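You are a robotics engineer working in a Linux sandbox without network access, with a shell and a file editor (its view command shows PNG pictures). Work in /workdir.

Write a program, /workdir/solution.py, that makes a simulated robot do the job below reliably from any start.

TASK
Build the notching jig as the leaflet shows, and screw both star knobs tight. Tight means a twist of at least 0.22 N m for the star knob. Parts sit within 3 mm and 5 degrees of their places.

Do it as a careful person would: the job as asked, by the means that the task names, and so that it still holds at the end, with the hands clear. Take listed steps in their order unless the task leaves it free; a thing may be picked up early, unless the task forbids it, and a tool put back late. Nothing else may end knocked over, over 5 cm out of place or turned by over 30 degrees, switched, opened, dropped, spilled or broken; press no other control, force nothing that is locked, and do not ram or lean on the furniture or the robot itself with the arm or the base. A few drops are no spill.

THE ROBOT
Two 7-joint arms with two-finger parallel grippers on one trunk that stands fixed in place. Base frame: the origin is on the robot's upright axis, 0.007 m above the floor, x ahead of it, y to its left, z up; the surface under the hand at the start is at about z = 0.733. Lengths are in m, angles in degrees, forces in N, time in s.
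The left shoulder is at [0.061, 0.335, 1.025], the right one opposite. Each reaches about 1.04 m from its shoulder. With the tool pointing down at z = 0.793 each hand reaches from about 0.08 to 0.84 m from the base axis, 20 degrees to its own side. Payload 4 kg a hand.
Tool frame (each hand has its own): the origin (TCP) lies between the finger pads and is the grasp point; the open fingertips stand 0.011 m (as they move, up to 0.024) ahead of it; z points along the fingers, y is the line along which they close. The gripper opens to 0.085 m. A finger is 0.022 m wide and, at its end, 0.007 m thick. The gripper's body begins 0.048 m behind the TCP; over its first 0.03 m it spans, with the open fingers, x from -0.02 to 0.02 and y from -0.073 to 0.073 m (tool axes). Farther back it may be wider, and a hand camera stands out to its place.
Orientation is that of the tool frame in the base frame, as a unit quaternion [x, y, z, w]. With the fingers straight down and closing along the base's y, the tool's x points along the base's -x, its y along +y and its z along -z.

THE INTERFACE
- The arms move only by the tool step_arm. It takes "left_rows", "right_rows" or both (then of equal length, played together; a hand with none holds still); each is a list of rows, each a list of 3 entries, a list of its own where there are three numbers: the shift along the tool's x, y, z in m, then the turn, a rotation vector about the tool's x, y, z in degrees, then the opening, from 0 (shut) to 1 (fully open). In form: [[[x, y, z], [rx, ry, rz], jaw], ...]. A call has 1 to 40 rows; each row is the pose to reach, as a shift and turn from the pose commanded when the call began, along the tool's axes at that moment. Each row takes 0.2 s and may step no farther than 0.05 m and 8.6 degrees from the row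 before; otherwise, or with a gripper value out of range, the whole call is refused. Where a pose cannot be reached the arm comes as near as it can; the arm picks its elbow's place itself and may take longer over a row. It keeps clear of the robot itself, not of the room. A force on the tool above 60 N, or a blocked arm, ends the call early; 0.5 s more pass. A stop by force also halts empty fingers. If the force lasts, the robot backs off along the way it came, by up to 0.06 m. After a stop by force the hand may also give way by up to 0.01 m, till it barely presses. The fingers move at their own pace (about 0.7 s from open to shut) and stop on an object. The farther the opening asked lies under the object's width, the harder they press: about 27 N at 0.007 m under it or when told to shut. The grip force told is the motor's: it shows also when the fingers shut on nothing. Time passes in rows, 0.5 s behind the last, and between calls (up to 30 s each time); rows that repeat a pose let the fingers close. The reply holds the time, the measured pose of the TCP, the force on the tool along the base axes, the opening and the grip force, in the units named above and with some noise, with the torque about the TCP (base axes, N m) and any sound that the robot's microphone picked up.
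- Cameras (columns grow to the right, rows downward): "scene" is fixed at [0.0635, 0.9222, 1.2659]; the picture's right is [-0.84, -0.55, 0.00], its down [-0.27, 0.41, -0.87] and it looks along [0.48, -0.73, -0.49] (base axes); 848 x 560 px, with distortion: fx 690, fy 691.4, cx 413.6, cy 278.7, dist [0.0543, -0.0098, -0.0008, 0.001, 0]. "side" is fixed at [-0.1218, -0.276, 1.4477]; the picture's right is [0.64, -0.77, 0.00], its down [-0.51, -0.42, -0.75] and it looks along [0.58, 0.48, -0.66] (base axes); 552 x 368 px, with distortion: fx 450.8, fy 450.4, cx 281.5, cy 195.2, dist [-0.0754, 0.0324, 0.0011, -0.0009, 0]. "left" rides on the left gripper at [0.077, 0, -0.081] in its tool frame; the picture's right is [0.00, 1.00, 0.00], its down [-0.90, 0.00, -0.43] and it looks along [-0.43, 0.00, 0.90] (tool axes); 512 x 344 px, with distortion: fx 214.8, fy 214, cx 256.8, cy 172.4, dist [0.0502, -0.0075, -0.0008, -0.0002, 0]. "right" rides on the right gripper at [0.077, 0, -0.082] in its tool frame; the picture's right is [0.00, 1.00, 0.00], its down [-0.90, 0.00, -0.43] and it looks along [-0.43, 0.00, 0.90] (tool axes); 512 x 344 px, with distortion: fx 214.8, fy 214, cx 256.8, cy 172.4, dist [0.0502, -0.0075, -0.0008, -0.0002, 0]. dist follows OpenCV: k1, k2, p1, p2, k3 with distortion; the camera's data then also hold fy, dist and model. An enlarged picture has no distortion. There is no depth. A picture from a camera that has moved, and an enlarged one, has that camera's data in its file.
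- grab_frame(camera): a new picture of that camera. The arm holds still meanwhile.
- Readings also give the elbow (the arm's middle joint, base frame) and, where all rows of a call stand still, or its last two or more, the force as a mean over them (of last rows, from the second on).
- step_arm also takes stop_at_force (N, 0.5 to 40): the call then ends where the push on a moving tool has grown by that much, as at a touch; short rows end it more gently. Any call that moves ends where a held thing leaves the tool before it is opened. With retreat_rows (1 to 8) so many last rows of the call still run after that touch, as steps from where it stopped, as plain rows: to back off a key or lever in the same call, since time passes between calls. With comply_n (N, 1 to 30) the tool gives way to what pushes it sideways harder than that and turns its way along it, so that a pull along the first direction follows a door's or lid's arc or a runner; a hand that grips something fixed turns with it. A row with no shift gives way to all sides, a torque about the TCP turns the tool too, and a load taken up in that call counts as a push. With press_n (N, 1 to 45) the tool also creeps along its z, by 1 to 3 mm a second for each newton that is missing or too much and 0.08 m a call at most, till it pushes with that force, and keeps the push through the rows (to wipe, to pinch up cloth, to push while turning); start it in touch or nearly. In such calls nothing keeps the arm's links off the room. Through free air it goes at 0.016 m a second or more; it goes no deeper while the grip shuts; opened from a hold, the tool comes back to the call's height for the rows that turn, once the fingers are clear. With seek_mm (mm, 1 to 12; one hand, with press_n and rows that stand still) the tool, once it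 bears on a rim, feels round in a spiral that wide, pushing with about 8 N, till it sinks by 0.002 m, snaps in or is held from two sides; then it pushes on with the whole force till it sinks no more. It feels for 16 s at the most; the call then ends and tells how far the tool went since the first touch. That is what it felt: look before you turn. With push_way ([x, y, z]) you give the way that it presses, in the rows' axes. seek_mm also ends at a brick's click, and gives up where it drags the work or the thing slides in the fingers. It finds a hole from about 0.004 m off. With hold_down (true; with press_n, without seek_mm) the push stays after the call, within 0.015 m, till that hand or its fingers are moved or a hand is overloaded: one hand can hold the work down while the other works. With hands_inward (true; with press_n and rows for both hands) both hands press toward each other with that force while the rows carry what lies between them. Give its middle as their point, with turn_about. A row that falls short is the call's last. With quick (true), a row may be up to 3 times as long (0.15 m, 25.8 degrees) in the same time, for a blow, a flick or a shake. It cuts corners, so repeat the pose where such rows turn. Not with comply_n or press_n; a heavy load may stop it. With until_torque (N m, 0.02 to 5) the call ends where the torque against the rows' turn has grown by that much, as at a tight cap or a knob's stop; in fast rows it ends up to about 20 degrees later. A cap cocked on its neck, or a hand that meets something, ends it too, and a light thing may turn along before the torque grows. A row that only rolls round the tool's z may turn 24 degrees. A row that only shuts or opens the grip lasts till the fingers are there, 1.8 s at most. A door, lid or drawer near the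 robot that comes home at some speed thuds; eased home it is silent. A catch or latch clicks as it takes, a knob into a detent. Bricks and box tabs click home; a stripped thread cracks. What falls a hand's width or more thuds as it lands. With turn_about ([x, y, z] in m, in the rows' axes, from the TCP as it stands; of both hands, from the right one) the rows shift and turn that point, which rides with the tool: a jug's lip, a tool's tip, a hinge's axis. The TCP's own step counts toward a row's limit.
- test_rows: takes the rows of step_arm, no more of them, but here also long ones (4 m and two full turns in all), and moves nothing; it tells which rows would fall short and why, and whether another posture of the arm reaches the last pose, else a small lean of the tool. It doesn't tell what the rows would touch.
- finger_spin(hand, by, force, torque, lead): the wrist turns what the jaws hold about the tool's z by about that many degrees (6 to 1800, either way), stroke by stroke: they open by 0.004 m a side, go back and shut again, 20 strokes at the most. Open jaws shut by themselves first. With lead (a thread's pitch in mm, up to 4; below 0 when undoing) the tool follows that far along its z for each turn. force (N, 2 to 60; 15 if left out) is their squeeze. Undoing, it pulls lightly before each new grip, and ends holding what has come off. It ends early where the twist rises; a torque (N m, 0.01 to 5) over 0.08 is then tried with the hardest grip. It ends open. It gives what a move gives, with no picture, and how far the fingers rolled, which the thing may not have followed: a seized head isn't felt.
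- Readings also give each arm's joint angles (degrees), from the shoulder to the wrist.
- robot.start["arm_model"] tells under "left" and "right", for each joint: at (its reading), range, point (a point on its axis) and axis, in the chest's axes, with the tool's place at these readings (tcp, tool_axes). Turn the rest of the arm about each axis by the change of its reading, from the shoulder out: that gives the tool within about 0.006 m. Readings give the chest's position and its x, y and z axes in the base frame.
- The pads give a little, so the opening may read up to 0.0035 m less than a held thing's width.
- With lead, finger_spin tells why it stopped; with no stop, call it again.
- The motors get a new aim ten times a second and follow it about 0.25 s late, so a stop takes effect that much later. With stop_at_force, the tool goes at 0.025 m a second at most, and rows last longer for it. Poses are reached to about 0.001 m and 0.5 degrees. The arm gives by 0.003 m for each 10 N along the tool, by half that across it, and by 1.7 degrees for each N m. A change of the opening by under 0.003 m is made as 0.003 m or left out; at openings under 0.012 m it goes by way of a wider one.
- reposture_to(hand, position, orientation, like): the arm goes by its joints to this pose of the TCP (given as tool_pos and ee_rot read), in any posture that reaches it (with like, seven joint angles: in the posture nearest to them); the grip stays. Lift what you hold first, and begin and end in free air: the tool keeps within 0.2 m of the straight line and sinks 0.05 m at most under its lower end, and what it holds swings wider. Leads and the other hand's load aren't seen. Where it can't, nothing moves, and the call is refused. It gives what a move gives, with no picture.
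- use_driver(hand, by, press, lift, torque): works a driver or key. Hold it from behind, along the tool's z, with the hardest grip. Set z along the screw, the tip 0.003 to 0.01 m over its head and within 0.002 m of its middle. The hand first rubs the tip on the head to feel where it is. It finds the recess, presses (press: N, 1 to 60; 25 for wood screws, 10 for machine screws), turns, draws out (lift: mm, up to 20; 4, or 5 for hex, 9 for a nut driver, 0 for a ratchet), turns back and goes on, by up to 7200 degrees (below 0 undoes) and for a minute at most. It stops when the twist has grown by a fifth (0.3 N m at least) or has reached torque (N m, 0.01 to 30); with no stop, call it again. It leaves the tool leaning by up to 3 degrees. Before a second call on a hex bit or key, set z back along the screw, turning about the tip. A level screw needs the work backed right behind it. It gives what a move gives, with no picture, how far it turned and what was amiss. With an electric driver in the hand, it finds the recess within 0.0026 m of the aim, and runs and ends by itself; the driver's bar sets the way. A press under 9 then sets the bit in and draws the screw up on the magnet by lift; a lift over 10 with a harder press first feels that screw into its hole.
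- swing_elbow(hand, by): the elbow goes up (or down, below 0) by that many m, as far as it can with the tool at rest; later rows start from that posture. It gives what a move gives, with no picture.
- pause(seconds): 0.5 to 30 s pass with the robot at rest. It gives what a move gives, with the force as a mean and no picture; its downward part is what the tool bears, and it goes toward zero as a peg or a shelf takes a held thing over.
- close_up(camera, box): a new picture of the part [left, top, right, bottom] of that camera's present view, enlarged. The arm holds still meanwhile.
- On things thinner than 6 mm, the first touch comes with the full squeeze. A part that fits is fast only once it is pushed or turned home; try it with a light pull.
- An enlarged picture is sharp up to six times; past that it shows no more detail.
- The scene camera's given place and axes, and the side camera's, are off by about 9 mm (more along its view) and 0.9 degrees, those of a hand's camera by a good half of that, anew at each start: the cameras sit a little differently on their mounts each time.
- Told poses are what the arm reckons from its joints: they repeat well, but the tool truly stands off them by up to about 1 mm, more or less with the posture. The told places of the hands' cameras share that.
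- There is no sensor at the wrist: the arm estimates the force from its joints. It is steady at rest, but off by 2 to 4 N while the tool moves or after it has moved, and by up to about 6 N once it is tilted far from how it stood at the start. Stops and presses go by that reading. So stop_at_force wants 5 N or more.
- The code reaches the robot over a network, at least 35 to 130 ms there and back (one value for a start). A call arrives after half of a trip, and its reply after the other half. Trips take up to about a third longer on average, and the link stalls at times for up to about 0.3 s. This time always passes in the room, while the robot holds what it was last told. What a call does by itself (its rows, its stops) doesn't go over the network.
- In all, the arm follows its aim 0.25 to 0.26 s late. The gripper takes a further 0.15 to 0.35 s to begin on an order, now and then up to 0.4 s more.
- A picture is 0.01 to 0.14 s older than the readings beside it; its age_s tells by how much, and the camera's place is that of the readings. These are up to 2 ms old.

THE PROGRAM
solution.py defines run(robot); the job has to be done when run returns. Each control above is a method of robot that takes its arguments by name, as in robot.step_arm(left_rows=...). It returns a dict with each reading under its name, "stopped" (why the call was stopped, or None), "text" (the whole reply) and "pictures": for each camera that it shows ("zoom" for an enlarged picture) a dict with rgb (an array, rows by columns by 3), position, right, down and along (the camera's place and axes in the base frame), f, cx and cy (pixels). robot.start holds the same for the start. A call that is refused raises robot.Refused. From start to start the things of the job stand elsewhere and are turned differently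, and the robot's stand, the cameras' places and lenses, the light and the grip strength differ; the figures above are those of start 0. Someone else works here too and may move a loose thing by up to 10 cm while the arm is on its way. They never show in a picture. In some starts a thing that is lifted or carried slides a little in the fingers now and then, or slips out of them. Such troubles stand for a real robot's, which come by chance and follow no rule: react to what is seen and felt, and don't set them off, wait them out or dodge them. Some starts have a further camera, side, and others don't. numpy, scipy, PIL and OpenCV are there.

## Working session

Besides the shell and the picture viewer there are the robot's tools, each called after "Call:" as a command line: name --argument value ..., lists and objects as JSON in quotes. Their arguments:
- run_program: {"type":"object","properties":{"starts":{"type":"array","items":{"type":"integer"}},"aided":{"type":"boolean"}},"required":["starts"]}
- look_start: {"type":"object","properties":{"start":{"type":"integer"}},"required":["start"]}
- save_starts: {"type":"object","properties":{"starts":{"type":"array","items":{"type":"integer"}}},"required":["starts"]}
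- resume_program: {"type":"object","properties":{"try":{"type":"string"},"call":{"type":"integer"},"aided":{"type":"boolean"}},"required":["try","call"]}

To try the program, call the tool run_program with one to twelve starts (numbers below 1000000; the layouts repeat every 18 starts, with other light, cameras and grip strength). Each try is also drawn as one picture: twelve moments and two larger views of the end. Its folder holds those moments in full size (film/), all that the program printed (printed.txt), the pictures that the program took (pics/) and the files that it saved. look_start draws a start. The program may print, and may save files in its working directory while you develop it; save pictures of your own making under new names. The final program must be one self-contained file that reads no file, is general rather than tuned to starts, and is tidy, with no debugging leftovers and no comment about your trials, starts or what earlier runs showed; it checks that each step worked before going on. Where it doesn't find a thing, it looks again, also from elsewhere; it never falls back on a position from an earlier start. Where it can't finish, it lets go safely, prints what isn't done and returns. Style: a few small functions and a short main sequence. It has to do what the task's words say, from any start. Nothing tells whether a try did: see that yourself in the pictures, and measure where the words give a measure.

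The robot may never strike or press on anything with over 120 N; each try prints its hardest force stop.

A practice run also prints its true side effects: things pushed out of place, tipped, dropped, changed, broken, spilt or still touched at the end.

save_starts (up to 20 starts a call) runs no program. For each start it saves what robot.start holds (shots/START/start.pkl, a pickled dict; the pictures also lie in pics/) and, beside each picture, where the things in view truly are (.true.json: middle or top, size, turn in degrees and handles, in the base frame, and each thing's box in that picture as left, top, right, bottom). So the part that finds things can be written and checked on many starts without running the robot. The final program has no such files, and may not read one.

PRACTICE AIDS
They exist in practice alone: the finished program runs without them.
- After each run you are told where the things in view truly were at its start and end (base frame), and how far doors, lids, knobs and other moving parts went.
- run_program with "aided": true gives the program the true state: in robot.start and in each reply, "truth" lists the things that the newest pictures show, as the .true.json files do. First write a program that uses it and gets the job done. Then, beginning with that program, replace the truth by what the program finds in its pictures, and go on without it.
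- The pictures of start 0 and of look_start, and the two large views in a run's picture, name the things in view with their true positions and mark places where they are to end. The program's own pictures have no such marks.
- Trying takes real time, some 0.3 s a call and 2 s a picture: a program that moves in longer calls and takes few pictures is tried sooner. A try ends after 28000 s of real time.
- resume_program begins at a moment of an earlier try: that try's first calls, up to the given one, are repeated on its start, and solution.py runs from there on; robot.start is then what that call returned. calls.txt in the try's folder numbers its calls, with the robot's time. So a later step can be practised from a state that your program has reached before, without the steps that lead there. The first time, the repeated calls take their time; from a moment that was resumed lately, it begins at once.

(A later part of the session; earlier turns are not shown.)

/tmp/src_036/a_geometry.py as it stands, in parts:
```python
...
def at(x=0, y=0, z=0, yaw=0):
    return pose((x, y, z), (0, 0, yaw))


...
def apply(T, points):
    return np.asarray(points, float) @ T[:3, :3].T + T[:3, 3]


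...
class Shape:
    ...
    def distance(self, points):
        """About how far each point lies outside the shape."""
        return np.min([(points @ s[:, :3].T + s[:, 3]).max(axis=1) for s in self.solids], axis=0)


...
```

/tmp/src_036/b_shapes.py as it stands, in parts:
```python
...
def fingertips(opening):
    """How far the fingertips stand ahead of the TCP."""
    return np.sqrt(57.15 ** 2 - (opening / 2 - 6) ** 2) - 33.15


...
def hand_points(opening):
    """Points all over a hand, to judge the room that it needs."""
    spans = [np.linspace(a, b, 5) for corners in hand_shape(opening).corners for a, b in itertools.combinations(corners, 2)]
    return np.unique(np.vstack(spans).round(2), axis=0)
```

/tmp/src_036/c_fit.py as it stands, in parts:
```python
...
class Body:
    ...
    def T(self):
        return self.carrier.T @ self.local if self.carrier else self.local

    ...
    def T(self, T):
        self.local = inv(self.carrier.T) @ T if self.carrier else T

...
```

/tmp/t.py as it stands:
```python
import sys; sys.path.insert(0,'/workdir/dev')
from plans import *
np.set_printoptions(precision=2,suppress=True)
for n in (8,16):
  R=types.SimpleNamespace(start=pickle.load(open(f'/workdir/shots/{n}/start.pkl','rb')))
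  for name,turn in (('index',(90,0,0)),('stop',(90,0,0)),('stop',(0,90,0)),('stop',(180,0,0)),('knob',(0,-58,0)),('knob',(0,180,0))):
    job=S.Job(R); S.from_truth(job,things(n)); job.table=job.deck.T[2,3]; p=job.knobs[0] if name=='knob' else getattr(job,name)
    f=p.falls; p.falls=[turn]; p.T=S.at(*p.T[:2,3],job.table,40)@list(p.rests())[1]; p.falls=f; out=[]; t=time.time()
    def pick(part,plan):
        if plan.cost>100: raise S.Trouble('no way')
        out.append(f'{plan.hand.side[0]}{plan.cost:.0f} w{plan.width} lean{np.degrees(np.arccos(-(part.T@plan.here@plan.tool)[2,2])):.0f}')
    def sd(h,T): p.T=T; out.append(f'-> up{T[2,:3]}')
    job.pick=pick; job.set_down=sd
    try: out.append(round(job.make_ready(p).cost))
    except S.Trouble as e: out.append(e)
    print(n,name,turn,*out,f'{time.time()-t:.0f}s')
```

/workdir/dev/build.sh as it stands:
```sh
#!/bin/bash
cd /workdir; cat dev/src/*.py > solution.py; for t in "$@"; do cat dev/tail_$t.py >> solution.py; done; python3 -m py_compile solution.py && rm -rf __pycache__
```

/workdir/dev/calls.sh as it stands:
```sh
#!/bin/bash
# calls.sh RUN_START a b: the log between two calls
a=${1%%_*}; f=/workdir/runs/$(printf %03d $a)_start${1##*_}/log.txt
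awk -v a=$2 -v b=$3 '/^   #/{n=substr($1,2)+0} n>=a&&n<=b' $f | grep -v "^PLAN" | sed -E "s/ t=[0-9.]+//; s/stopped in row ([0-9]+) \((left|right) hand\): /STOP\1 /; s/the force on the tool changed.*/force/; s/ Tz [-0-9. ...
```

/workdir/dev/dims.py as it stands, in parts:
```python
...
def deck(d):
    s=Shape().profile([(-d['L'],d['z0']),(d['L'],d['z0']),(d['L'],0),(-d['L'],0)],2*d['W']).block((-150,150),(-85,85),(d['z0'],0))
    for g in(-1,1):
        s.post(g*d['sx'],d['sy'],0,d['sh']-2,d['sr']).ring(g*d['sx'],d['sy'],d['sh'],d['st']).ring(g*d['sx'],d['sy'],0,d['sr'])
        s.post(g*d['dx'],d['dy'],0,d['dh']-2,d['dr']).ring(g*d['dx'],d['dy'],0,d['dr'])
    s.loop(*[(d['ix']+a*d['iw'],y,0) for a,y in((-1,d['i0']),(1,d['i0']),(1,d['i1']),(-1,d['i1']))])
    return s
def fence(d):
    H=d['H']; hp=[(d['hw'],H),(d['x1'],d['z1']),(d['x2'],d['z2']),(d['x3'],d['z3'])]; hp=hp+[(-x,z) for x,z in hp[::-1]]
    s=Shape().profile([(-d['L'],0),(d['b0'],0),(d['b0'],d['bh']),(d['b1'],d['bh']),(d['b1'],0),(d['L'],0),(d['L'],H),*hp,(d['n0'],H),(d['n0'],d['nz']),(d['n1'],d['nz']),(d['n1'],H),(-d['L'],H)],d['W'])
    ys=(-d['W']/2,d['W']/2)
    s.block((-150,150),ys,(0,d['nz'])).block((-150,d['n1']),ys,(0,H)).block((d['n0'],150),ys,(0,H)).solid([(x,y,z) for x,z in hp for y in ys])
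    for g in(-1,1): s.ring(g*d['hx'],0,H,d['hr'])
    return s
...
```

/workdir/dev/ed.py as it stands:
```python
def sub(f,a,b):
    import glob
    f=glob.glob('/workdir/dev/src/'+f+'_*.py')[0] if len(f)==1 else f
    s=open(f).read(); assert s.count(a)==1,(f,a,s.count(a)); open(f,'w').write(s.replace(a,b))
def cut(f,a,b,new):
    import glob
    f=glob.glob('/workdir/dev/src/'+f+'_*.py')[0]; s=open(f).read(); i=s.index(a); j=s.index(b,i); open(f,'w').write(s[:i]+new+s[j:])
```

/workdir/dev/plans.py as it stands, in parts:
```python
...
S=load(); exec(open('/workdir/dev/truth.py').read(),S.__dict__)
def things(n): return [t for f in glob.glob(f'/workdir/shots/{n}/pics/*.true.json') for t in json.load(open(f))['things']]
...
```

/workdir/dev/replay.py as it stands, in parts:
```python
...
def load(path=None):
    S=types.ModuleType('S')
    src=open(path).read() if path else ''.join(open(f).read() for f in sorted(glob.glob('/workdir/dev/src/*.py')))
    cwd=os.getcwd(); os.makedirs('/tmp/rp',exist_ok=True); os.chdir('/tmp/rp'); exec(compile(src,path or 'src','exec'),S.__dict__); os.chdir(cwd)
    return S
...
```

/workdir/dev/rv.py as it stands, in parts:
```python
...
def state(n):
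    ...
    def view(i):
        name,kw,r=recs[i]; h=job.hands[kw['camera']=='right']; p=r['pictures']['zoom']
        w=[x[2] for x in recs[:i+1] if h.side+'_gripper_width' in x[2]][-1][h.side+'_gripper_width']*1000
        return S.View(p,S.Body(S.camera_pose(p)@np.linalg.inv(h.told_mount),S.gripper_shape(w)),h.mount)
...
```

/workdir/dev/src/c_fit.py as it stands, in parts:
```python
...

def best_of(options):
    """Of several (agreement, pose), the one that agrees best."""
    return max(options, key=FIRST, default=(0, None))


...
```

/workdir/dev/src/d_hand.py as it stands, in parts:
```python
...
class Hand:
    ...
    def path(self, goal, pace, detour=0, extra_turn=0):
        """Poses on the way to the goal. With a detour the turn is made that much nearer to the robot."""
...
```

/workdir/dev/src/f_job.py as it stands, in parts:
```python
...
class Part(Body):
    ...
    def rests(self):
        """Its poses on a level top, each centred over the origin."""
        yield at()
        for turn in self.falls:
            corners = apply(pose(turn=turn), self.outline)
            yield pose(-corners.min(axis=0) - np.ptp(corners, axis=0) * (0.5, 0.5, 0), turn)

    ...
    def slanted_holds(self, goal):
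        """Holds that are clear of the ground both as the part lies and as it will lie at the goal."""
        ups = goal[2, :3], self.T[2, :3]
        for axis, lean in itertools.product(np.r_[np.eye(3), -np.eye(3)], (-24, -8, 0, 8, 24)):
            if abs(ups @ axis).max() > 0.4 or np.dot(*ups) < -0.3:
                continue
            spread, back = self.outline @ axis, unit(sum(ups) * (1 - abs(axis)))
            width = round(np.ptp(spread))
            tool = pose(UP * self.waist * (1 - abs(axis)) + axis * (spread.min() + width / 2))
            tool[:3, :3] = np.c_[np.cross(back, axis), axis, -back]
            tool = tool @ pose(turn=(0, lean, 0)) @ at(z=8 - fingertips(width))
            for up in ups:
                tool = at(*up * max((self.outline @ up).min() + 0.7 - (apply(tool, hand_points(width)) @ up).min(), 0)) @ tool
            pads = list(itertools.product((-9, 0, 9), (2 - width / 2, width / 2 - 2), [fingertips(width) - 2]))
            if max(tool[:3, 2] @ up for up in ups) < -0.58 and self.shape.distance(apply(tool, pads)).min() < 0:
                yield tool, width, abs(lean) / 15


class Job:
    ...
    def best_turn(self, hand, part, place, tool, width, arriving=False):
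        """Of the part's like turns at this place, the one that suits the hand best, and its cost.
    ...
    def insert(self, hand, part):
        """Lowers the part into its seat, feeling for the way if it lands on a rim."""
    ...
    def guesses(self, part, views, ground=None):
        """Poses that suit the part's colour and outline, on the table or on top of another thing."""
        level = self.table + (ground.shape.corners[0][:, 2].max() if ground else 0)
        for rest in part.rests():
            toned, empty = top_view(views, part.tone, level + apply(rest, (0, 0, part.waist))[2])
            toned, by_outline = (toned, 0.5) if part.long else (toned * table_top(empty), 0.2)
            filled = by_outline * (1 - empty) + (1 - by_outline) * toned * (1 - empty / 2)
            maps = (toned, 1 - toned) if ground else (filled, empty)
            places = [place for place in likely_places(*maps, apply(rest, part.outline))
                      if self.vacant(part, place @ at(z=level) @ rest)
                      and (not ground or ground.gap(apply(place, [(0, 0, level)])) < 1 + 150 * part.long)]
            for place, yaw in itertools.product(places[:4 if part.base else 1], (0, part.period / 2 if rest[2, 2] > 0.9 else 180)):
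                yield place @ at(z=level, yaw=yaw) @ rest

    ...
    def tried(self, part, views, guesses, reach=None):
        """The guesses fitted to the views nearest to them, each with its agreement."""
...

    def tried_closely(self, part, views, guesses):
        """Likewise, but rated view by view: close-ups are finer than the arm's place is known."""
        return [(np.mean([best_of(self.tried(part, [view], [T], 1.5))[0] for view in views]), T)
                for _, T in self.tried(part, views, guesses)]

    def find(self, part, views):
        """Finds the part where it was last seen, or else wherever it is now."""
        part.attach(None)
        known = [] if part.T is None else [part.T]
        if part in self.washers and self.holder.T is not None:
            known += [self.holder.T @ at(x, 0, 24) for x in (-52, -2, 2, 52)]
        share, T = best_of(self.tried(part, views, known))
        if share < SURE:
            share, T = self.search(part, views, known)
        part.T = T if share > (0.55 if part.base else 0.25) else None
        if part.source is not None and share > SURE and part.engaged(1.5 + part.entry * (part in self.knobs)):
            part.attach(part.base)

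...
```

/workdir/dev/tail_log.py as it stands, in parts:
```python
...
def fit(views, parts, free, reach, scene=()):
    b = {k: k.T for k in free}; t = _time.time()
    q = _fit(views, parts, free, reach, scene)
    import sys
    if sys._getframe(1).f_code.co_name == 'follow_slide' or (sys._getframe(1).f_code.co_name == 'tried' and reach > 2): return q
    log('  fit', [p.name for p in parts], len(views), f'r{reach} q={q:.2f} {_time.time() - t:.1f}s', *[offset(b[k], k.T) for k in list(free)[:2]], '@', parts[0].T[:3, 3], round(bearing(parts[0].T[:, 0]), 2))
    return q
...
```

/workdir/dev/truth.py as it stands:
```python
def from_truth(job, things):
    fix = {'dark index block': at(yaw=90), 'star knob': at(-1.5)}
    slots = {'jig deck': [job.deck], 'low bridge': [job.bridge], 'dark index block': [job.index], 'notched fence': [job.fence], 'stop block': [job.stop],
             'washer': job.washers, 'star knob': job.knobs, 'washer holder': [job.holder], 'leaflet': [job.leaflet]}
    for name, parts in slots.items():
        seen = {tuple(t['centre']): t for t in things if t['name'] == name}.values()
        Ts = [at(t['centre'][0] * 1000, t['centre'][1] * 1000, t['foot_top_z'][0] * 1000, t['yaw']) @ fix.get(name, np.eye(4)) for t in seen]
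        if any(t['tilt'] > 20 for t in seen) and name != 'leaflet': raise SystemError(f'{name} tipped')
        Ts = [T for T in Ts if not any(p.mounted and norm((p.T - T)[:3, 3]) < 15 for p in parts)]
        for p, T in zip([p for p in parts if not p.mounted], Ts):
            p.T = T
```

```bash
cd /workdir; dev/calls.sh 40_19 206 218 140 | sed 's/ q \[.*//' | tail -16; echo; dev/calls.sh 40_29 148 160 140 | sed 's/ q \[.*//' | tail -16
```

```text
 #207 step r 5r [0.47 -0.26 80.41] [-0. 0.1 5.1] -> [600.1 -122.2 787.3] F [0.2, 0.1, -0.3] w 35.9 0.1
 fit [washer] 1 r2 q=0.95 [-0.13 -0.05 -0.16 0. 0.01 -3.07] @ [600.41 -122.56 748.37] 172.87
 #209 step r 3r [0.15 0.35 0.] [-0. 0.1 3.2] -> [600.9 -122.7 787.5] F [0.0, -0.3, -0.8] w 35.9 0.0
 #210 step r 3r [-0.3 -0.05 0.08] [0.2 -0.2 0.1] -> [600.1 -122.1 787.4] F [-0.1, 0.3, -1.2] w 35.9 0.1
 #211 step r 3r [0.22 0.25 0.02] [0. 0.1 -0.2] -> [600.1 -122.1 787.5] F [0.0, 0.4, -1.3] w 35.9 0.1
 #212 step r 3r [0.22 0.25 0.08] [0. 0.1 -0.2] -> [600.5 -123.5 787.5] F [0.2, 1.9, -0.1] w 35.9 0.1
 #213 step r 3r [-0.12 -0.55 0.08] [0. 0.1 0.1] -> [600.9 -122.6 786.5] F [0.5, 2.0, 0.8] w 35.9 0.1
 #214 step r 6r [0.03 -0. 14.85] [0. -0. 0.] {stop_at_force: 8} -> [600.4 -122.5 771.7] F [0.1, 0.0, 0.7] w 35.9 0.0
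 #215 step r 3r [0. 0. 0.] [0. -0. 0.] -> [600.5 -122.6 772.2] F [-0.1, 0.4, -0.1] w 23.9 34.8
 fit [washer] 1 r2 q=0.98 [0.07 0.1 0.01 0.04 -0.01 0.03] @ [600.33 -122.65 748.38] 173.09
 #217 step r 12r [0.16 -0.79 -93.99] [-0. 0. -0.] -> [600.6 -121.9 866.3] F [-1.4, -0.1, -0.9] w 23.9 35.0
PRESENT [right, washer] call 217
 #218 step r 9r [-47.85 -193.97 0.28] [0.5 -0.1 -8.6] -> [575.9 76.6 866.2] F [-0.6, -0.4, -1.6] w 0.0 27.3
TROUBLE the washer slipped out of the fingers 218
RECOVER [] call 218

 #149 step r 8r [-2.8 -253.47 35.09] [-0.1 -0.1 -0.1] -> [618.7 -21.9 1038.3] F [-1.6, -0.2, -1.7] w 85.3 0.0
 plan 1.5 right [-0. -0. -24.58 -0. -0. -180.] 0.0
PICK [washer] call 150
 #151 step r 16r [-73.61 157.84 135.89] [-2.3 -8.5 -108.6] -> [465.3 -6.8 880.6] F [0.3, 1.1, 0.2] w 36.3 0.0
 #152 step r 3r [-6.92 -6.77 9.85] [0.3 -0.3 -6.8] -> [456.1 -6.5 870.2] F [-2.0, 1.5, -0.3] w 36.3 0.0
 fit [washer] 1 r4 q=0.84 [-0.49 0.23 -0.02 0. 0. -3.45] @ [456.15 -5.69 736.59] 42.1
 #154 step r 6r [0.49 0.37 94.47] [-0.2 -0. 3.5] -> [455.7 -6.4 775.6] F [-0.9, -0.1, 0.4] w 36.3 0.1
 fit [washer] 1 r2 q=0.86 [0.09 -0.33 -0.09 0. -0.01 1.7] @ [456.44 -5.87 736.5] 43.8
 #156 step r 3r [1.08 0.3 -0.18] [-0.2 0.3 -1.2] -> [456.3 -5.8 775.9] F [-0.6, -0.5, 0.3] w 36.3 0.2
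 #157 step r 7r [-0.07 -0.1 16.11] [0. -0. 0.] {stop_at_force: 8} -> [456.5 -5.7 759.7] F [-0.7, 0.4, 1.7] w 36.3 0.0
 #158 step r 3r [0. 0. 0.] [0. -0. 0.] -> [456.6 -5.9 760.5] F [-0.7, 0.2, 2.9] w 23.9 35.8
 fit [washer] 1 r2 q=0.86 [-0.05 -0.82 -0.06 0.02 -0.01 0.77] @ [456.97 -6.49 736.45] 44.32
 #160 step r 13r [0.52 0.54 -108.25] [0. 0. -0.] -> [457.2 -5.2 805.5] F [-0.8, 1.2, 0.9] w 0.0 28.7
TROUBLE the washer slipped out of the fingers 160
RECOVER [] call 160
```

```bash
cd /workdir && dev/calls.sh 40_22 256 345 140 | grep -v "^ #\|leaflet\|SURVEY" | head -50
```

```text
TAKE_STOCK [] call 261
SEARCH [star knob] call 278
 tried star knob 32 0.86[343. -213. 772.][0. -0. -1.] 0.58[345. -212. 747.][-0. -0. 1.]
 tried star knob 31 0.53[552. 161. 784.][1. 0. 0.] 0.49[525. 166. 784.][1. 0. -0.]
INSPECT [star knob] call 278
 tried star knob 8 0.56[343. -213. 772.][-0. 0. -1.] 0.31[345. -217. 747.][-0. -0. 1.]
 fit [star knob] 1 r1.5 q=0.21 [0.11 -0.24 -0. 0. -0. -1.57] @ [346.19 -215.65 747.12] 63.44
 fit [star knob] 1 r1.5 q=0.30 [-0.02 0.14 -0. 0. 0. 0.3] @ [345.79 -215.61 747.12] 65.3
 fit [star knob] 1 r1.5 q=0.24 [-0. 0.35 -0.09 1.15 0. 0.] @ [344.36 -202.44 764.06] 143.21
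 fit [star knob] 1 r1.5 q=0.23 [-0. -0.31 -0.27 -0.11 -0. -0.] @ [344.99 -202.2 764.06] -106.64
 fit [star knob] 1 r1.5 q=0.23 [0.38 -0.08 -0. 0. -0. 1.12] @ [337.54 -214.81 771.84] 31.41
 fit [star knob] 1 r1.5 q=0.18 [0.02 -0.24 -0. 0. 0. 0.33] @ [337.15 -214.86 771.84] 32.2
 fit [star knob] 1 r1.5 q=0.28 [-0.15 0.24 -0.13 -0.36 -0.97 -1.8] @ [356.11 -214.93 753.66] -3.25
 fit [star knob] 1 r1.5 q=0.30 [-1.61 -0.39 -0.51 -1.47 1.44 0.57] @ [355.45 -215.57 752.32] 0.28
 fit [star knob] 1 r1.5 q=0.30 [0.05 0.1 0.34 -0.54 0.59 1.64] @ [332.33 -221.14 753.97] 146.42
 fit [star knob] 1 r1.5 q=0.22 [-1.47 -1.04 -1.26 2.15 1.71 -1.27] @ [331.53 -220.96 751.64] 144.15
 fit [star knob] 1 r1.5 q=0.27 [-0. 0.07 0.77 2.39 0. -0.] @ [344.29 -228.9 764.05] -116.96
 fit [star knob] 1 r1.5 q=0.31 [0. 0.18 -0.31 0.22 -0. 0.] @ [344.2 -229.99 764.06] -110.38
 fit [star knob] 1 r1.5 q=0.27 [-0.05 0.05 -0. 0. -0. 3.54] @ [345.24 -216.62 747.13] 3.69
 fit [star knob] 1 r1.5 q=0.38 [0.03 -0.02 -0.01 -0. -0. -0.01] @ [345.32 -216.69 747.13] 0.13
 fit [star knob] 1 r1.5 q=0.61 [-0.26 0.07 0. -0. 0. 0.35] @ [343.01 -213.02 771.94] -144.16
 fit [star knob] 1 r1.5 q=0.62 [0.19 -0.01 -0.01 -0.01 -0. 0.57] @ [342.7 -213.36 771.95] -144.39
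 tried star knob 48 0.45[345. -217. 768.][0.01 0.33 -0.94] 0.43[340. -215. 773.][-0.18 -0.01 -0.98]
 fit [star knob] 1 r1.5 q=0.24 [0.53 1.07 4.63 5.35 3.41 -1.2] @ [348.33 -204.39 754.89] 61.99
 fit [star knob] 1 r1.5 q=0.28 [-3.91 0.57 -5.01 -1.98 1.13 1.35] @ [349.99 -202.3 744.6] 64.96
 fit [star knob] 1 r1.5 q=0.31 [-1.41 4.84 -4.33 7.56 3.02 1.3] @ [343.26 -203.79 738.1] 67.94
 fit [star knob] 1 r1.5 q=0.60 [-8.67 3.65 -10.79 2.42 11.21 3.84] @ [342.75 -208.27 729.42] 70.31
 fit [star knob] 1 r1.5 q=0.25 [0.18 -0.17 1.01 -0.26 -1.92 -1.05] @ [345.54 -218.43 752.46] 51.75
 fit [star knob] 1 r1.5 q=0.30 [-0.02 2.16 0.09 4.57 -0.77 6.81] @ [343.45 -217.34 751.61] 59.73
 fit [star knob] 1 r1.5 q=0.22 [-2.01 -0.51 1.53 2.17 -0.88 2.65] @ [335.11 -218.77 751.29] 56.37
 fit [star knob] 1 r1.5 q=0.20 [-1. 0.51 0.99 -0.15 0.52 -0.76] @ [334.56 -217.61 750.44] 52.64
 fit [star knob] 1 r1.5 q=0.25 [1.38 2.15 -1.43 -0.07 -1.31 -0.09] @ [355.89 -216.89 744.59] 56.83
 fit [star knob] 1 r1.5 q=0.31 [0.45 3.58 -2.39 0.66 -1.38 1.07] @ [354.99 -217.31 742.9] 57.78
 fit [star knob] 1 r1.5 q=0.23 [-0.07 -0.66 -1.25 0.28 2.57 -0.92] @ [334.05 -203.69 754.8] 53.86
 fit [star knob] 1 r1.5 q=0.28 [-0.56 -0.89 -1.47 0.21 1.29 4.27] @ [333.72 -204.03 754.47] 55.86
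 fit [star knob] 1 r1.5 q=0.26 [-1.19 -0.46 2.6 -0.27 3.54 2.28] @ [347.16 -210.28 745.18] 105.65
 fit [star knob] 1 r1.5 q=0.26 [0.58 -1.73 3.24 -1.47 3.62 1.77] @ [348.11 -209.33 747.01] 104.93
 fit [star knob] 1 r1.5 q=0.24 [1.7 0.17 1.01 -0.17 -2.03 -0.03] @ [344.52 -202.53 759.1] 80.21
 fit [star knob] 1 r1.5 q=0.27 [-3.44 1.03 -1.49 0.63 1.52 0.37] @ [343.29 -201.25 753.59] 85.75
 fit [star knob] 1 r1.5 q=0.27 [-6.82 0.06 -0.63 2.74 1.74 -3.59] @ [343.31 -196.91 757.62] -66.41
 fit [star knob] 1 r1.5 q=0.20 [2.03 -0.29 -0.2 0.45 1.84 0.57] @ [344.33 -200.11 765.84] -79.92
 fit [star knob] 1 r1.5 q=0.27 [0.93 -0.35 -0.09 -0.44 0.25 0.58] @ [346.24 -204.23 771.55] -90.52
 fit [star knob] 1 r1.5 q=0.29 [-4.62 1.14 2.26 -1.2 -1.83 4.84] @ [345. -202.84 765.64] -96.75
 fit [star knob] 1 r1.5 q=0.31 [3.28 1.76 2.22 -0.9 -1.95 2.75] @ [344.29 -202.11 760.42] 13.77
 fit [star knob] 1 r1.5 q=0.26 [3.65 2.1 1.55 -0.64 0.66 0.83] @ [344.16 -201.4 760.83] 17.4
 fit [star knob] 1 r1.5 q=0.26 [-4.48 3.46 -2.6 0.27 0.41 -1.12] @ [343.23 -196.56 754.89] -168.93
 fit [star knob] 1 r1.5 q=0.37 [2.33 -2.36 0.23 -0.17 -3.6 -1.34] @ [343.84 -199.81 763.69] -162.5
 fit [star knob] 1 r1.5 q=0.27 [-1.79 -1.85 3.25 -0.59 2.19 -2.93] @ [327.78 -217.95 763.3] 51.89
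 fit [star knob] 1 r1.5 q=0.21 [0.76 0.74 -0.27 -0.72 1.18 -2.52] @ [328.54 -219.84 767.94] 50.98
 fit [star knob] 1 r1.5 q=0.23 [-0.2 -0.74 1.96 1.38 -0.99 3.43] @ [331.78 -217.13 764.88] 37.9
```

```bash
cd /workdir && cat > /tmp/e.py <<'E'
import sys; sys.path.insert(0,'dev')
from ed import *
cut('f','    def tried_closely','    def find(self','''    def tried_closely(self, part, views, guesses):
        """Likewise, but each view may be a little off: close-ups are finer than the arm's place is known."""
        options = []
        for _, part.T in self.tried(part, views, guesses):
            options.append((np.mean([loose_agreement(view, part, self.scene) for view in views]), part.T))
        return options

''')
sub('c','''def best_of(options):
''','''def loose_agreement(view, part, scene):
    """The agreement if the hand stood a little aside from where it was reckoned to be."""
    reckoned = view.stance.T
    share = fit([view], [part], {view.stance: (1, 1, 0.01, 0.01, 0.01, 0.01)}, 1.5, scene)
    view.stance.T = reckoned
    return share


def best_of(options):
''')
sub('dev/tail_log.py',"== 'follow_slide' or","in ('follow_slide', 'loose_agreement') or")
E
python3 /tmp/e.py; dev/calls.sh 40_22 280 345 140 | grep -v "^ #\|leaflet\|SURVEY\|r1.5" | head -24; echo; dev/calls.sh 40_26 220 256 140 | grep -v "^ #\|leaflet\|SURVEY\|r1.5" | head -20;  grep TRUTH runs/040*/log.txt | grep knob | cut -c1-140; cat dev/ready.py; grep -n "def knob_shape" -A10 dev/src/b_shapes.py
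```

```text
 tried star knob 8 0.56[343. -213. 772.][-0. 0. -1.] 0.31[345. -217. 747.][-0. -0. 1.]
 tried star knob 48 0.45[345. -217. 768.][0.01 0.33 -0.94] 0.43[340. -215. 773.][-0.18 -0.01 -0.98]
 tried star knob 8 0.46[541. 186. 772.][-0. 0. -1.] 0.28[525. 156. 784.][1. 0. -0.]
 tried star knob 48 0.43[524. 152. 775.][0.69 0.72 0.03] 0.43[548. 153. 777.][0.99 -0.08 -0.13]
 tried star knob 8 0.36[540. -75. 772.][0. 0. -1.] 0.27[541. -74. 772.][0. 0. -1.]
 tried star knob 48 0.43[530. -73. 771.][-0.77 -0.03 -0.64] 0.41[542. -87. 773.][0.02 0.58 -0.81]
 tried washer 5 0.98[505. -241. 771.][-0. -0. 1.] 0.97[505. -241. 771.][-0. -0. 1.]
MOUNT [star knob] call 292
RELAY [star knob] call 292
DRAG [star knob] call 292
RELAY [star knob] call 318
DRAG [star knob] call 318
RELAY [star knob] call 344
DRAG [star knob] call 344

TAKE_STOCK [] call 225
SEARCH [star knob] call 242
 tried star knob 32 0.78[294. 29. 772.][-0. -0. -1.] 0.63[291. 25. 772.][-0. 0. -1.]
 tried star knob 25 0.53[555. 57. 771.][0.79 0.16 0.59] 0.52[562. 66. 784.][1. 0. -0.]
INSPECT [star knob] call 242
 tried star knob 8 0.42[326. 18. 773.][0.82 -0.03 0.57] 0.23[312. 18. 784.][1. -0. 0.]
 tried star knob 48 0.43[292. 13. 767.][0.63 -0.52 0.58] 0.37[307. 14. 772.][0.46 0.64 0.62]
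 tried star knob 8 0.43[562. 46. 772.][-0. 0. -1.] 0.33[563. 49. 772.][-0. 0. -1.]
 tried star knob 48 0.51[574. 50. 777.][-0.61 -0.02 -0.79] 0.42[556. 66. 788.][0.81 -0.43 -0.39]
 tried star knob 8 0.39[420. 51. 784.][1. 0. -0.] 0.32[353. 20. 771.][0.86 -0.04 0.51]
 tried star knob 48 0.43[363. 38. 770.][0.79 0.55 0.26] 0.36[423. 48. 775.][0.89 -0.16 0.44]
 tried washer 5 0.98[544. -128. 772.][0. -0. 1.] 0.98[544. -128. 772.][0. -0. 1.]
MOUNT [star knob] call 255
TROUBLE the star knob was not found 255
RECOVER [] call 255
TAKE_STOCK [] call 256
runs/040_start19/log.txt:  TRUTH star knob [0.342, -0.078, 0.746] yaw 60.0 tilt 0 [0.734, 0.759]
runs/040_start19/log.txt:  TRUTH star knob [0.521, 0.024, 0.746] yaw -155.0 tilt 0 [0.734, 0.759]
runs/040_start19/log.txt:  TRUTH star knob [0.342, -0.078, 0.746] yaw 60.0 tilt 0 [0.734, 0.759]
runs/040_start19/log.txt:  TRUTH star knob [0.542, 0.011, 0.751] yaw -161.0 tilt 90 [0.727, 0.775]
runs/040_start22/log.txt:  TRUTH star knob [0.442, -0.173, 0.759] yaw -4.0 tilt 0 [0.747, 0.772]
runs/040_start22/log.txt:  TRUTH star knob [0.619, -0.332, 0.759] yaw 76.0 tilt 0 [0.747, 0.772]
runs/040_start22/log.txt:  TRUTH star knob [0.345, -0.214, 0.759] yaw 0.0 tilt 180 [0.747, 0.772]
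runs/040_start22/log.txt:  TRUTH star knob [0.619, -0.332, 0.759] yaw 76.0 tilt 0 [0.747, 0.772]
runs/040_start26/log.txt:  TRUTH star knob [0.393, -0.126, 0.761] yaw 143.0 tilt 0 [0.748, 0.773]
runs/040_start26/log.txt:  TRUTH star knob [0.607, 0.018, 0.762] yaw -14.0 tilt 57 [0.733, 0.791]
runs/040_start29/log.txt:  TRUTH star knob [0.461, -0.144, 0.75] yaw -178.0 tilt 57 [0.721, 0.778]
runs/040_start29/log.txt:  TRUTH star knob [0.292, 0.003, 0.748] yaw -163.0 tilt 0 [0.736, 0.761]
runs/040_start29/log.txt:  TRUTH star knob [0.515, -0.007, 0.751] yaw 40.0 tilt 56 [0.724, 0.778]
runs/040_start29/log.txt:  TRUTH star knob [0.292, 0.003, 0.748] yaw -163.0 tilt 0 [0.736, 0.761]
"""ready.py name count: offline make_ready on random fallen poses"""
import sys; sys.path.insert(0,'/workdir/dev')
from plans import *
def case(k):
    rng=np.random.default_rng(k); n=k%18
    R=types.SimpleNamespace(start=pickle.load(open(f'/workdir/shots/{n}/start.pkl','rb'))); job=S.Job(R); S.from_truth(job,things(n)); job.table=job.deck.T[2,3]; out=[]; t=time.time()
    for p in job.steps:
        if p.name.startswith(sys.argv[1]): break
        p.T=p.home; p.attach(p.base)
    a,b=p.T[:3,3],p.home[:3,3]; rests=list(p.rests())
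    for _ in range(1000):
        x,y,_=a+rng.uniform()*(b-a)+rng.normal(0,20,3); i=rng.integers(len(rests)); yaw=rng.uniform(0,360)
        if p.long: yaw=S.bearing(p.T[:,0])+rng.normal(0,30)
        on=job.deck.gap([(x,y,job.table+14)])<-3
        T=S.at(x,y,job.table+20*on,yaw)@rests[i]
        if x>235 and job.crowding(S.apply(S.at(z=0.3)@T,p.shape.edges[::3,:3]),p)<100: break
    p.T=T
    job.pick=lambda part,plan: out.append(f'R{plan.hand.side[0]}{plan.cost:.0f}')
    job.set_down=lambda hand,T: setattr(p,'T',T)
    def stub(*a,**k): pass
    job.take_turn=job.rise_clear=job.park=job.survey=job.find=stub; job.touch=lambda h,T: out.append('DRAG'+h.side[0])
    for h in job.hands: h.press=stub
    def po(part):
        c,lift,m,tk,tool,place=min((job.plan_passing(part,*h) for h in (job.hands,job.hands[::-1])),key=S.FIRST)
        if lift.cost>100: return job.drag(part)
        out.append(f'PASS{c:.0f}'); part.T=place
    job.pass_over=po
    try: r=job.make_ready(p); out.append(f'ok{r.cost:.0f}')
    except S.Trouble as e: out.append('FAIL '+str(e)[:12])
    return f'{k}:({x:.0f},{y:.0f}){"D"*int(on)} r{i} '+' '.join(out)+f' {time.time()-t:.0f}s'
if __name__=='__main__':
    with Pool(2) as P: print(' | '.join(P.map(case,range(int(sys.argv[2])) if len(sys.argv)==3 else [int(a) for a in sys.argv[3:]],1)))
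53:def knob_shape():
54-    shape = Shape().post(0, 0, 0, 13, 9.1).ring(0, 0, 0, 9.1).ring(0, 0, 25.4, 6)
55-    rims = [circle(0, 0, z, 17 + 2.85 * np.cos(np.arange(50) * np.pi / 5), 50) for z in (13.2, 24.7)]
56-    for lobe in range(0, 50, 10):
57-        shape.solid(rim[(lobe + k) % 50] for rim in rims for k in (-5, -1, 0, 1, 5, 25))
58-    return shape.loop(*rims[0]).loop(*rims[1])
59-
60-
61-def holder_shape():
62-    shape = slab(160, 80, 0, 14).loop((51, -21, 14), (59, -21, 14), (59, 21, 14), (51, 21, 14))
63-    return shape.post(-52, 0, 14, 24, 8).post(2, 0, 14, 24, 8)
```

```bash
cd /workdir && timeout 550 python3 dev/ready.py star 20
```

```text
0:(302,21) r0 ok0 0s | 1:(478,7) r0 ok9 0s | 2:(637,39) r1 DRAGl DRAGr DRAGl DRAGr DRAGl FAIL the star kno 3s | 3:(443,-137) r0 ok1 0s | 4:(497,65)D r2 DRAGr DRAGr DRAGr DRAGr DRAGr FAIL the star kno 24s | 5:(578,288) r0 ok2 0s | 6:(407,206)D r0 ok1 0s | 7:(436,83) r0 ok0 0s | 8:(420,-93) r2 DRAGl DRAGl DRAGl DRAGl DRAGl FAIL the star kno 24s | 9:(318,-5)D r2 DRAGl DRAGr DRAGr DRAGr DRAGr FAIL the star kno 23s | 10:(495,85) r0 ok0 0s | 11:(443,-28) r1 DRAGl DRAGl DRAGl DRAGl DRAGl FAIL the star kno 4s | 12:(308,84) r1 DRAGr DRAGr DRAGl DRAGr DRAGl FAIL the star kno 4s | 13:(444,182)D r0 ok0 0s | 14:(596,46)D r2 DRAGl DRAGr DRAGl DRAGr DRAGl FAIL the star kno 22s | 15:(376,-39) r1 DRAGl DRAGl DRAGl DRAGl DRAGl FAIL the star kno 4s | 16:(527,161)D r0 ok0 0s | 17:(335,62) r0 ok0 0s | 18:(304,30) r1 DRAGr DRAGr DRAGl DRAGr DRAGl FAIL the star kno 4s | 19:(460,-6) r1 DRAGl DRAGl DRAGl DRAGl DRAGl FAIL the star kno 4s
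```

```bash
cd /workdir && cat > /tmp/t3.py <<'E'
import sys; sys.path.insert(0,'/workdir/dev')
from plans import *
np.set_printoptions(precision=2,suppress=True,linewidth=200)
n=8; R=types.SimpleNamespace(start=pickle.load(open(f'/workdir/shots/{n}/start.pkl','rb'))); job=S.Job(R); S.from_truth(job,things(n)); job.table=job.deck.T[2,3]
p=job.knobs[0]; rests=list(p.rests())
for i in (1,2):
    p.T=S.at(400,-100,job.table,30)@rests[i]; goal=job.deck.T@S.at(15,-15,20)
    H=list(p.slanted_holds(goal)); print(i,len(H))
    for tool,w,c in H[:5]:
        pts=S.apply(tool,S.hand_points(w+12))
        print(tool[:3,3],tool[:3,2],w,'low',S.apply(p.T,pts)[:,2].min()-job.table,pts[:,2].min(),[job.best_turn(h,p,p.T,tool,w)[0] for h in job.hands],[job.best_turn(h,p,goal,tool,w,True)[0] for h in job.hands])
print(np.ptp(p.outline,axis=0), p.shape.distance(np.array([(x,16.5,19) for x in range(-9,12,3)])))
E
python3 /tmp/t3.py
```

```text
1 0
2 0
[36.77 37.93 24.7 ] [ 3.16  1.63  1.73  0.02 -1.68 -2.05  0.41]
```

```bash
cd /workdir && cat > /tmp/e.py <<'E'
import sys; sys.path.insert(0,'dev')
from ed import *
sub('f','[fingertips(width) - 2]))','fingertips(width) - np.r_[2, 7, 12]))')
sub('f','''            for place, yaw in itertools.product(places[:4 if part.base else 1], (0, part.period / 2 if rest[2, 2] > 0.9 else 180)):
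''','''            yaws = (0, part.period / 2) if abs(rest[2, 2]) > 0.9 else range(0, 360, 45 if part in self.knobs else 180)
            for place, yaw in itertools.product(places[:4 if part.base else 1], yaws):
''')
E
python3 /tmp/e.py; timeout 550 python3 dev/ready.py star 0 2 4 8 9 11 12 14 15 18 19 20 21 22 23 24 25 26 27 28 29 30 31
cat > /tmp/t4.py <<'E'
import sys; sys.path.insert(0,'/workdir/dev')
from rv import *
for n,a,b,k in (('40_26',225,242,None),('40_29',448,465,None),('40_29',290,307,None)):
    job,recs,view=state(n); job.fence.T=job.fence.home; job.washers[0].T=job.washers[0].home
    vs=[view(i) for i in range(a,b+1) if recs[i][0]=='close_up']; p=job.knobs[0]; p.T=None; t=time.time()
    o=job.tried(p,vs,list(job.guesses(p,vs)))
    print(n,len(vs),len(o),round(time.time()-t),*[f'{q:.2f}{T[:3, 3].round()}{T[2, :3]}' for q, T in sorted(o, key=S.FIRST, reverse=True)[:4]])
E
timeout 500 python3 /tmp/t4.py | tail -3
```

```text
2:(637,39) r1 Rl5 Rl1 Rl0 Rl0 Rl0 FAIL the star kno 57s | 4:(497,65)D r2 Rr4 ok0 2s | 8:(420,-93) r2 Rr2 ok0 1s | 9:(318,-5)D r2 Rl0 Rl1 ok0 68s | 11:(443,-28) r1 Rr1 ok0 4s | 12:(308,84) r1 Rr2 ok1 3s | 14:(596,46)D r2 Rl1 ok2 1s | 15:(376,-39) r1 Rl1 ok1 3s | 18:(304,30) r1 Rr3 ok0 3s | 19:(460,-6) r1 Rr5 ok0 3s | 20:(675,79) r0 Rl1 Rl0 Rl0 Rl0 Rl0 FAIL the star kno 22s | 21:(690,4) r1 DRAGl Rr5 ok2 13s | 22:(390,-199) r1 Rr1 ok0 2s | 23:(679,279)D r0 ok2 0s | 24:(404,119)D r1 Rl1 ok1 2s | 25:(325,-10) r0 ok0 0s | 26:(470,-9) r1 DRAGl Rr5 ok0 11s | 27:(379,-19)D r1 Rr1 ok0 3s | 28:(495,370)D r0 ok8 0s | 29:(422,-66) r2 Rl0 ok0 1s | 30:(345,80)D r1 Rl1 ok1 3s | 31:(340,165) r2 Rl7 ok0 1s
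40_26 8 80 7 0.83[598.  11. 756.][ 0.84 -0.03  0.54] 0.75[293.  29. 772.][-0. -0. -1.] 0.59[291.  25. 772.][ 0. -0. -1.] 0.57[609.  33. 753.][0.91 0.07 0.41]
40_29 8 80 7 0.77[523. -14. 743.][0.83 0.02 0.56] 0.61[515.   3. 743.][0.86 0.03 0.52] 0.54[521. -15. 741.][0.74 0.25 0.63] 0.53[514.  -7. 761.][-0.  0. -1.]
40_29 8 80 7 0.80[ 469. -134.  742.][ 0.83 -0.01  0.55] 0.54[ 468. -133.  743.][ 0.82 -0.21  0.53] 0.51[ 466. -131.  754.][1. 0. 0.] 0.50[ 476. -146.  746.][0.83 0.11 0.54]
```

```bash
cd /workdir && cat > dev/tail_x.py <<'E'
ATTEMPTS = 7
DROPS={'star knob':3}; SPAN=(0.1,0.9); TILT=12; SEED=2; SKIP=('index block','stop block','bridge')
E
dev/build.sh log drop x
```

```text
(no output)
```

Call:
run_program --starts '[19,22,26,29]' --aided true

```text
start 19: the program ran to its end; ended at 952 s after 382 calls; force stops 0; side effects: none; picture: runs/041_start19/film.png
truly, at the start (base frame, m): jig deck middle [0.45, 0.132, 0.77], turned -179.0 degrees; low bridge middle [0.5, 0.368, 0.753], turned -11.0 degrees; dark index block middle [0.343, -0.231, 0.743], turned 113.0 degrees; notched fence middle [0.45, 0.288, 0.765], turned -9.0 degrees; stop block middle [0.541, 0.001, 0.758], turned 167.0 degrees; washer middle [0.637, -0.132, 0.759], turned -121.0 degrees; washer middle [0.609, -0.178, 0.759], turned -121.0 degrees; star knob middle [0.342, -0.078, 0.746], turned 60.0 degrees; star knob middle [0.468, -0.044, 0.746], turned -131.0 degrees; washer holder middle [0.61, -0.176, 0.748], turned -121.0 degrees
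truly, at the end (base frame, m): jig deck middle [0.45, 0.132, 0.77], turned -179.0 degrees; low bridge middle [0.5, 0.368, 0.753], turned -11.0 degrees; dark index block middle [0.343, -0.231, 0.743], turned 113.0 degrees; notched fence middle [0.452, 0.074, 0.785], turned -179.0 degrees; stop block middle [0.541, -0.004, 0.758], turned 167.0 degrees; washer middle [0.637, -0.132, 0.759], turned -121.0 degrees; washer middle [0.577, 0.077, 0.797], turned -132.0 degrees; star knob middle [0.342, -0.078, 0.746], turned 60.0 degrees; star knob middle [0.476, 0.032, 0.754], turned -139.0 degrees; dark wedge middle [0.399, 0.551, 0.778], turned -91.0 degrees; dark wedge middle [0.4, 0.611, 0.778], turned -91.0 degrees; wedge holder middle [0.4, 0.581, 0.749], turned -91.0 degrees
1.4 OK fence
OK washer
@ 129 Trouble: DROP
@ 220 Trouble: DROP
@ 256 Trouble: the star knob was not found
@ 287 Trouble: the star knob was not found
@ 318 Trouble: the star knob was not found
@ 350 Trouble: the star knob was not found
@ 381 Trouble: the star knob was not found
FAILED star knob

start 22: the program ran to its end; ended at 894 s after 390 calls; force stops 0; side effects: none; picture: runs/041_start22/film.png
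truly, at the start (base frame, m): jig deck middle [0.475, 0.055, 0.783], turned -90.0 degrees; low bridge middle [0.607, 0.413, 0.766], turned 175.0 degrees; dark index block middle [0.424, -0.177, 0.756], turned -87.0 degrees; notched fence middle [0.506, 0.258, 0.778], turned 179.0 degrees; stop block middle [0.333, -0.029, 0.771], turned -69.0 degrees; washer middle [0.507, -0.187, 0.772], turned -92.0 degrees; washer middle [0.505, -0.241, 0.772], turned -92.0 degrees; star knob middle [0.336, -0.239, 0.759], turned -128.0 degrees; star knob middle [0.619, -0.332, 0.759], turned 76.0 degrees; washer holder middle [0.505, -0.239, 0.761], turned -92.0 degrees; leaflet middle [0.775, -0.057, 0.88], turned -74.0 degrees
truly, at the end (base frame, m): jig deck middle [0.475, 0.056, 0.783], turned -90.0 degrees; low bridge middle [0.607, 0.413, 0.766], turned 175.0 degrees; dark index block middle [0.431, -0.197, 0.75], turned 120.0 degrees; notched fence middle [0.533, 0.056, 0.798], turned -90.0 degrees; stop block middle [0.333, -0.029, 0.771], turned -69.0 degrees; washer middle [0.533, 0.181, 0.81], turned -139.0 degrees; washer middle [0.505, -0.241, 0.772], turned -92.0 degrees; star knob middle [0.532, 0.182, 0.831], turned 126.0 degrees; star knob middle [0.619, -0.332, 0.759], turned 76.0 degrees; leaflet middle [0.775, -0.057, 0.88], turned -74.0 degrees; dark wedge middle [0.38, 0.515, 0.791], turned -90.0 degrees; wedge holder middle [0.38, 0.545, 0.762], turned -90.0 degrees; dark wedge middle [0.38, 0.575, 0.791], turned -90.0 degrees; washer holder middle [0.505, -0.239, 0.761], turned -92.0 degrees
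0.3 OK fence
OK washer
@ 128 Trouble: DROP
@ 215 Trouble: DROP
@ 312 Trouble: DROP
SLID star knob 2; OK star knob

start 26: the program ran to its end; ended at 871 s after 377 calls; force stops 0; side effects: none; picture: runs/041_start26/film.png
truly, at the start (base frame, m): jig deck middle [0.425, 0.105, 0.785], turned -174.0 degrees; low bridge middle [0.502, 0.452, 0.767], turned -12.0 degrees; dark index block middle [0.375, -0.027, 0.757], turned 69.0 degrees; notched fence middle [0.485, 0.278, 0.779], turned -9.0 degrees; stop block middle [0.393, -0.237, 0.772], turned 125.0 degrees; washer middle [0.511, -0.084, 0.774], turned -53.0 degrees; washer middle [0.544, -0.127, 0.774], turned -53.0 degrees; star knob middle [0.393, -0.126, 0.761], turned 143.0 degrees; star knob middle [0.556, -0.255, 0.761], turned -62.0 degrees; washer holder middle [0.543, -0.126, 0.763], turned -53.0 degrees; leaflet middle [0.828, 0.201, 0.881], turned -85.0 degrees
truly, at the end (base frame, m): jig deck middle [0.423, 0.106, 0.785], turned -173.0 degrees; low bridge middle [0.502, 0.452, 0.767], turned -12.0 degrees; dark index block middle [0.375, -0.027, 0.757], turned 69.0 degrees; notched fence middle [0.43, 0.048, 0.799], turned -173.0 degrees; stop block middle [0.393, -0.237, 0.772], turned 125.0 degrees; washer middle [0.511, -0.085, 0.774], turned -53.0 degrees; washer middle [0.554, 0.062, 0.812], turned -59.0 degrees; star knob middle [0.393, -0.126, 0.761], turned 143.0 degrees; star knob middle [0.553, 0.064, 0.833], turned 114.0 degrees; washer holder middle [0.542, -0.126, 0.763], turned -53.0 degrees; dark wedge middle [0.326, 0.582, 0.792], turned -84.0 degrees; dark wedge middle [0.32, 0.641, 0.792], turned -84.0 degrees; leaflet middle [0.828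, 0.201, 0.881], turned -85.0 degrees; wedge holder middle [0.323, 0.611, 0.763], turned -84.0 degrees
-0.5 OK fence
OK washer
@ 126 Trouble: DROP
@ 182 Trouble: DROP
SLID star knob 5; @ 272 Trouble: DROP
SLID star knob 4; OK star knob

start 29: the program ran to its end; ended at 908 s after 403 calls; force stops 0; side effects: none; picture: runs/041_start29/film.png
truly, at the start (base frame, m): jig deck middle [0.408, 0.181, 0.772], turned 94.0 degrees; low bridge middle [0.37, 0.462, 0.755], turned -176.0 degrees; dark index block middle [0.368, -0.059, 0.745], turned 9.0 degrees; notched fence middle [0.353, 0.363, 0.767], turned 7.0 degrees; stop block middle [0.566, 0.273, 0.76], turned -142.0 degrees; washer middle [0.55, -0.052, 0.761], turned -92.0 degrees; washer middle [0.549, -0.106, 0.761], turned -92.0 degrees; star knob middle [0.425, -0.067, 0.748], turned 72.0 degrees; star knob middle [0.292, 0.003, 0.748], turned -163.0 degrees; leaflet middle [0.735, 0.142, 0.869], turned -84.0 degrees; washer holder middle [0.549, -0.104, 0.75], turned -92.0 degrees; dark wedge middle [0.281, 0.622, 0.78], turned -85.0 degrees
truly, at the end (base frame, m): jig deck middle [0.408, 0.181, 0.772], turned 94.0 degrees; low bridge middle [0.37, 0.462, 0.755], turned -176.0 degrees; dark index block middle [0.301, -0.075, 0.739], turned 118.0 degrees; notched fence middle [0.35, 0.177, 0.787], turned 94.0 degrees; stop block middle [0.566, 0.273, 0.76], turned -142.0 degrees; washer middle [0.55, -0.052, 0.761], turned -92.0 degrees; washer middle [0.359, 0.053, 0.799], turned -38.0 degrees; star knob middle [0.359, 0.054, 0.82], turned 92.0 degrees; star knob middle [0.292, 0.003, 0.748], turned -163.0 degrees; washer holder middle [0.549, -0.104, 0.75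], turned -92.0 degrees; dark wedge middle [0.281, 0.622, 0.78], turned -85.0 degrees; dark wedge middle [0.276, 0.681, 0.78], turned -85.0 degrees; wedge holder middle [0.278, 0.652, 0.751], turned -85.0 degrees; leaflet middle [0.735, 0.142, 0.869], turned -84.0 degrees
SLID fence 4; -0.1 OK fence
OK washer
@ 145 Trouble: DROP
@ 241 Trouble: DROP
@ 317 Trouble: DROP
OK star knob
```

```bash
cd /workdir; cp -r dev/src /tmp/src_041; dev/build.sh log
```

```text
(no output)
```

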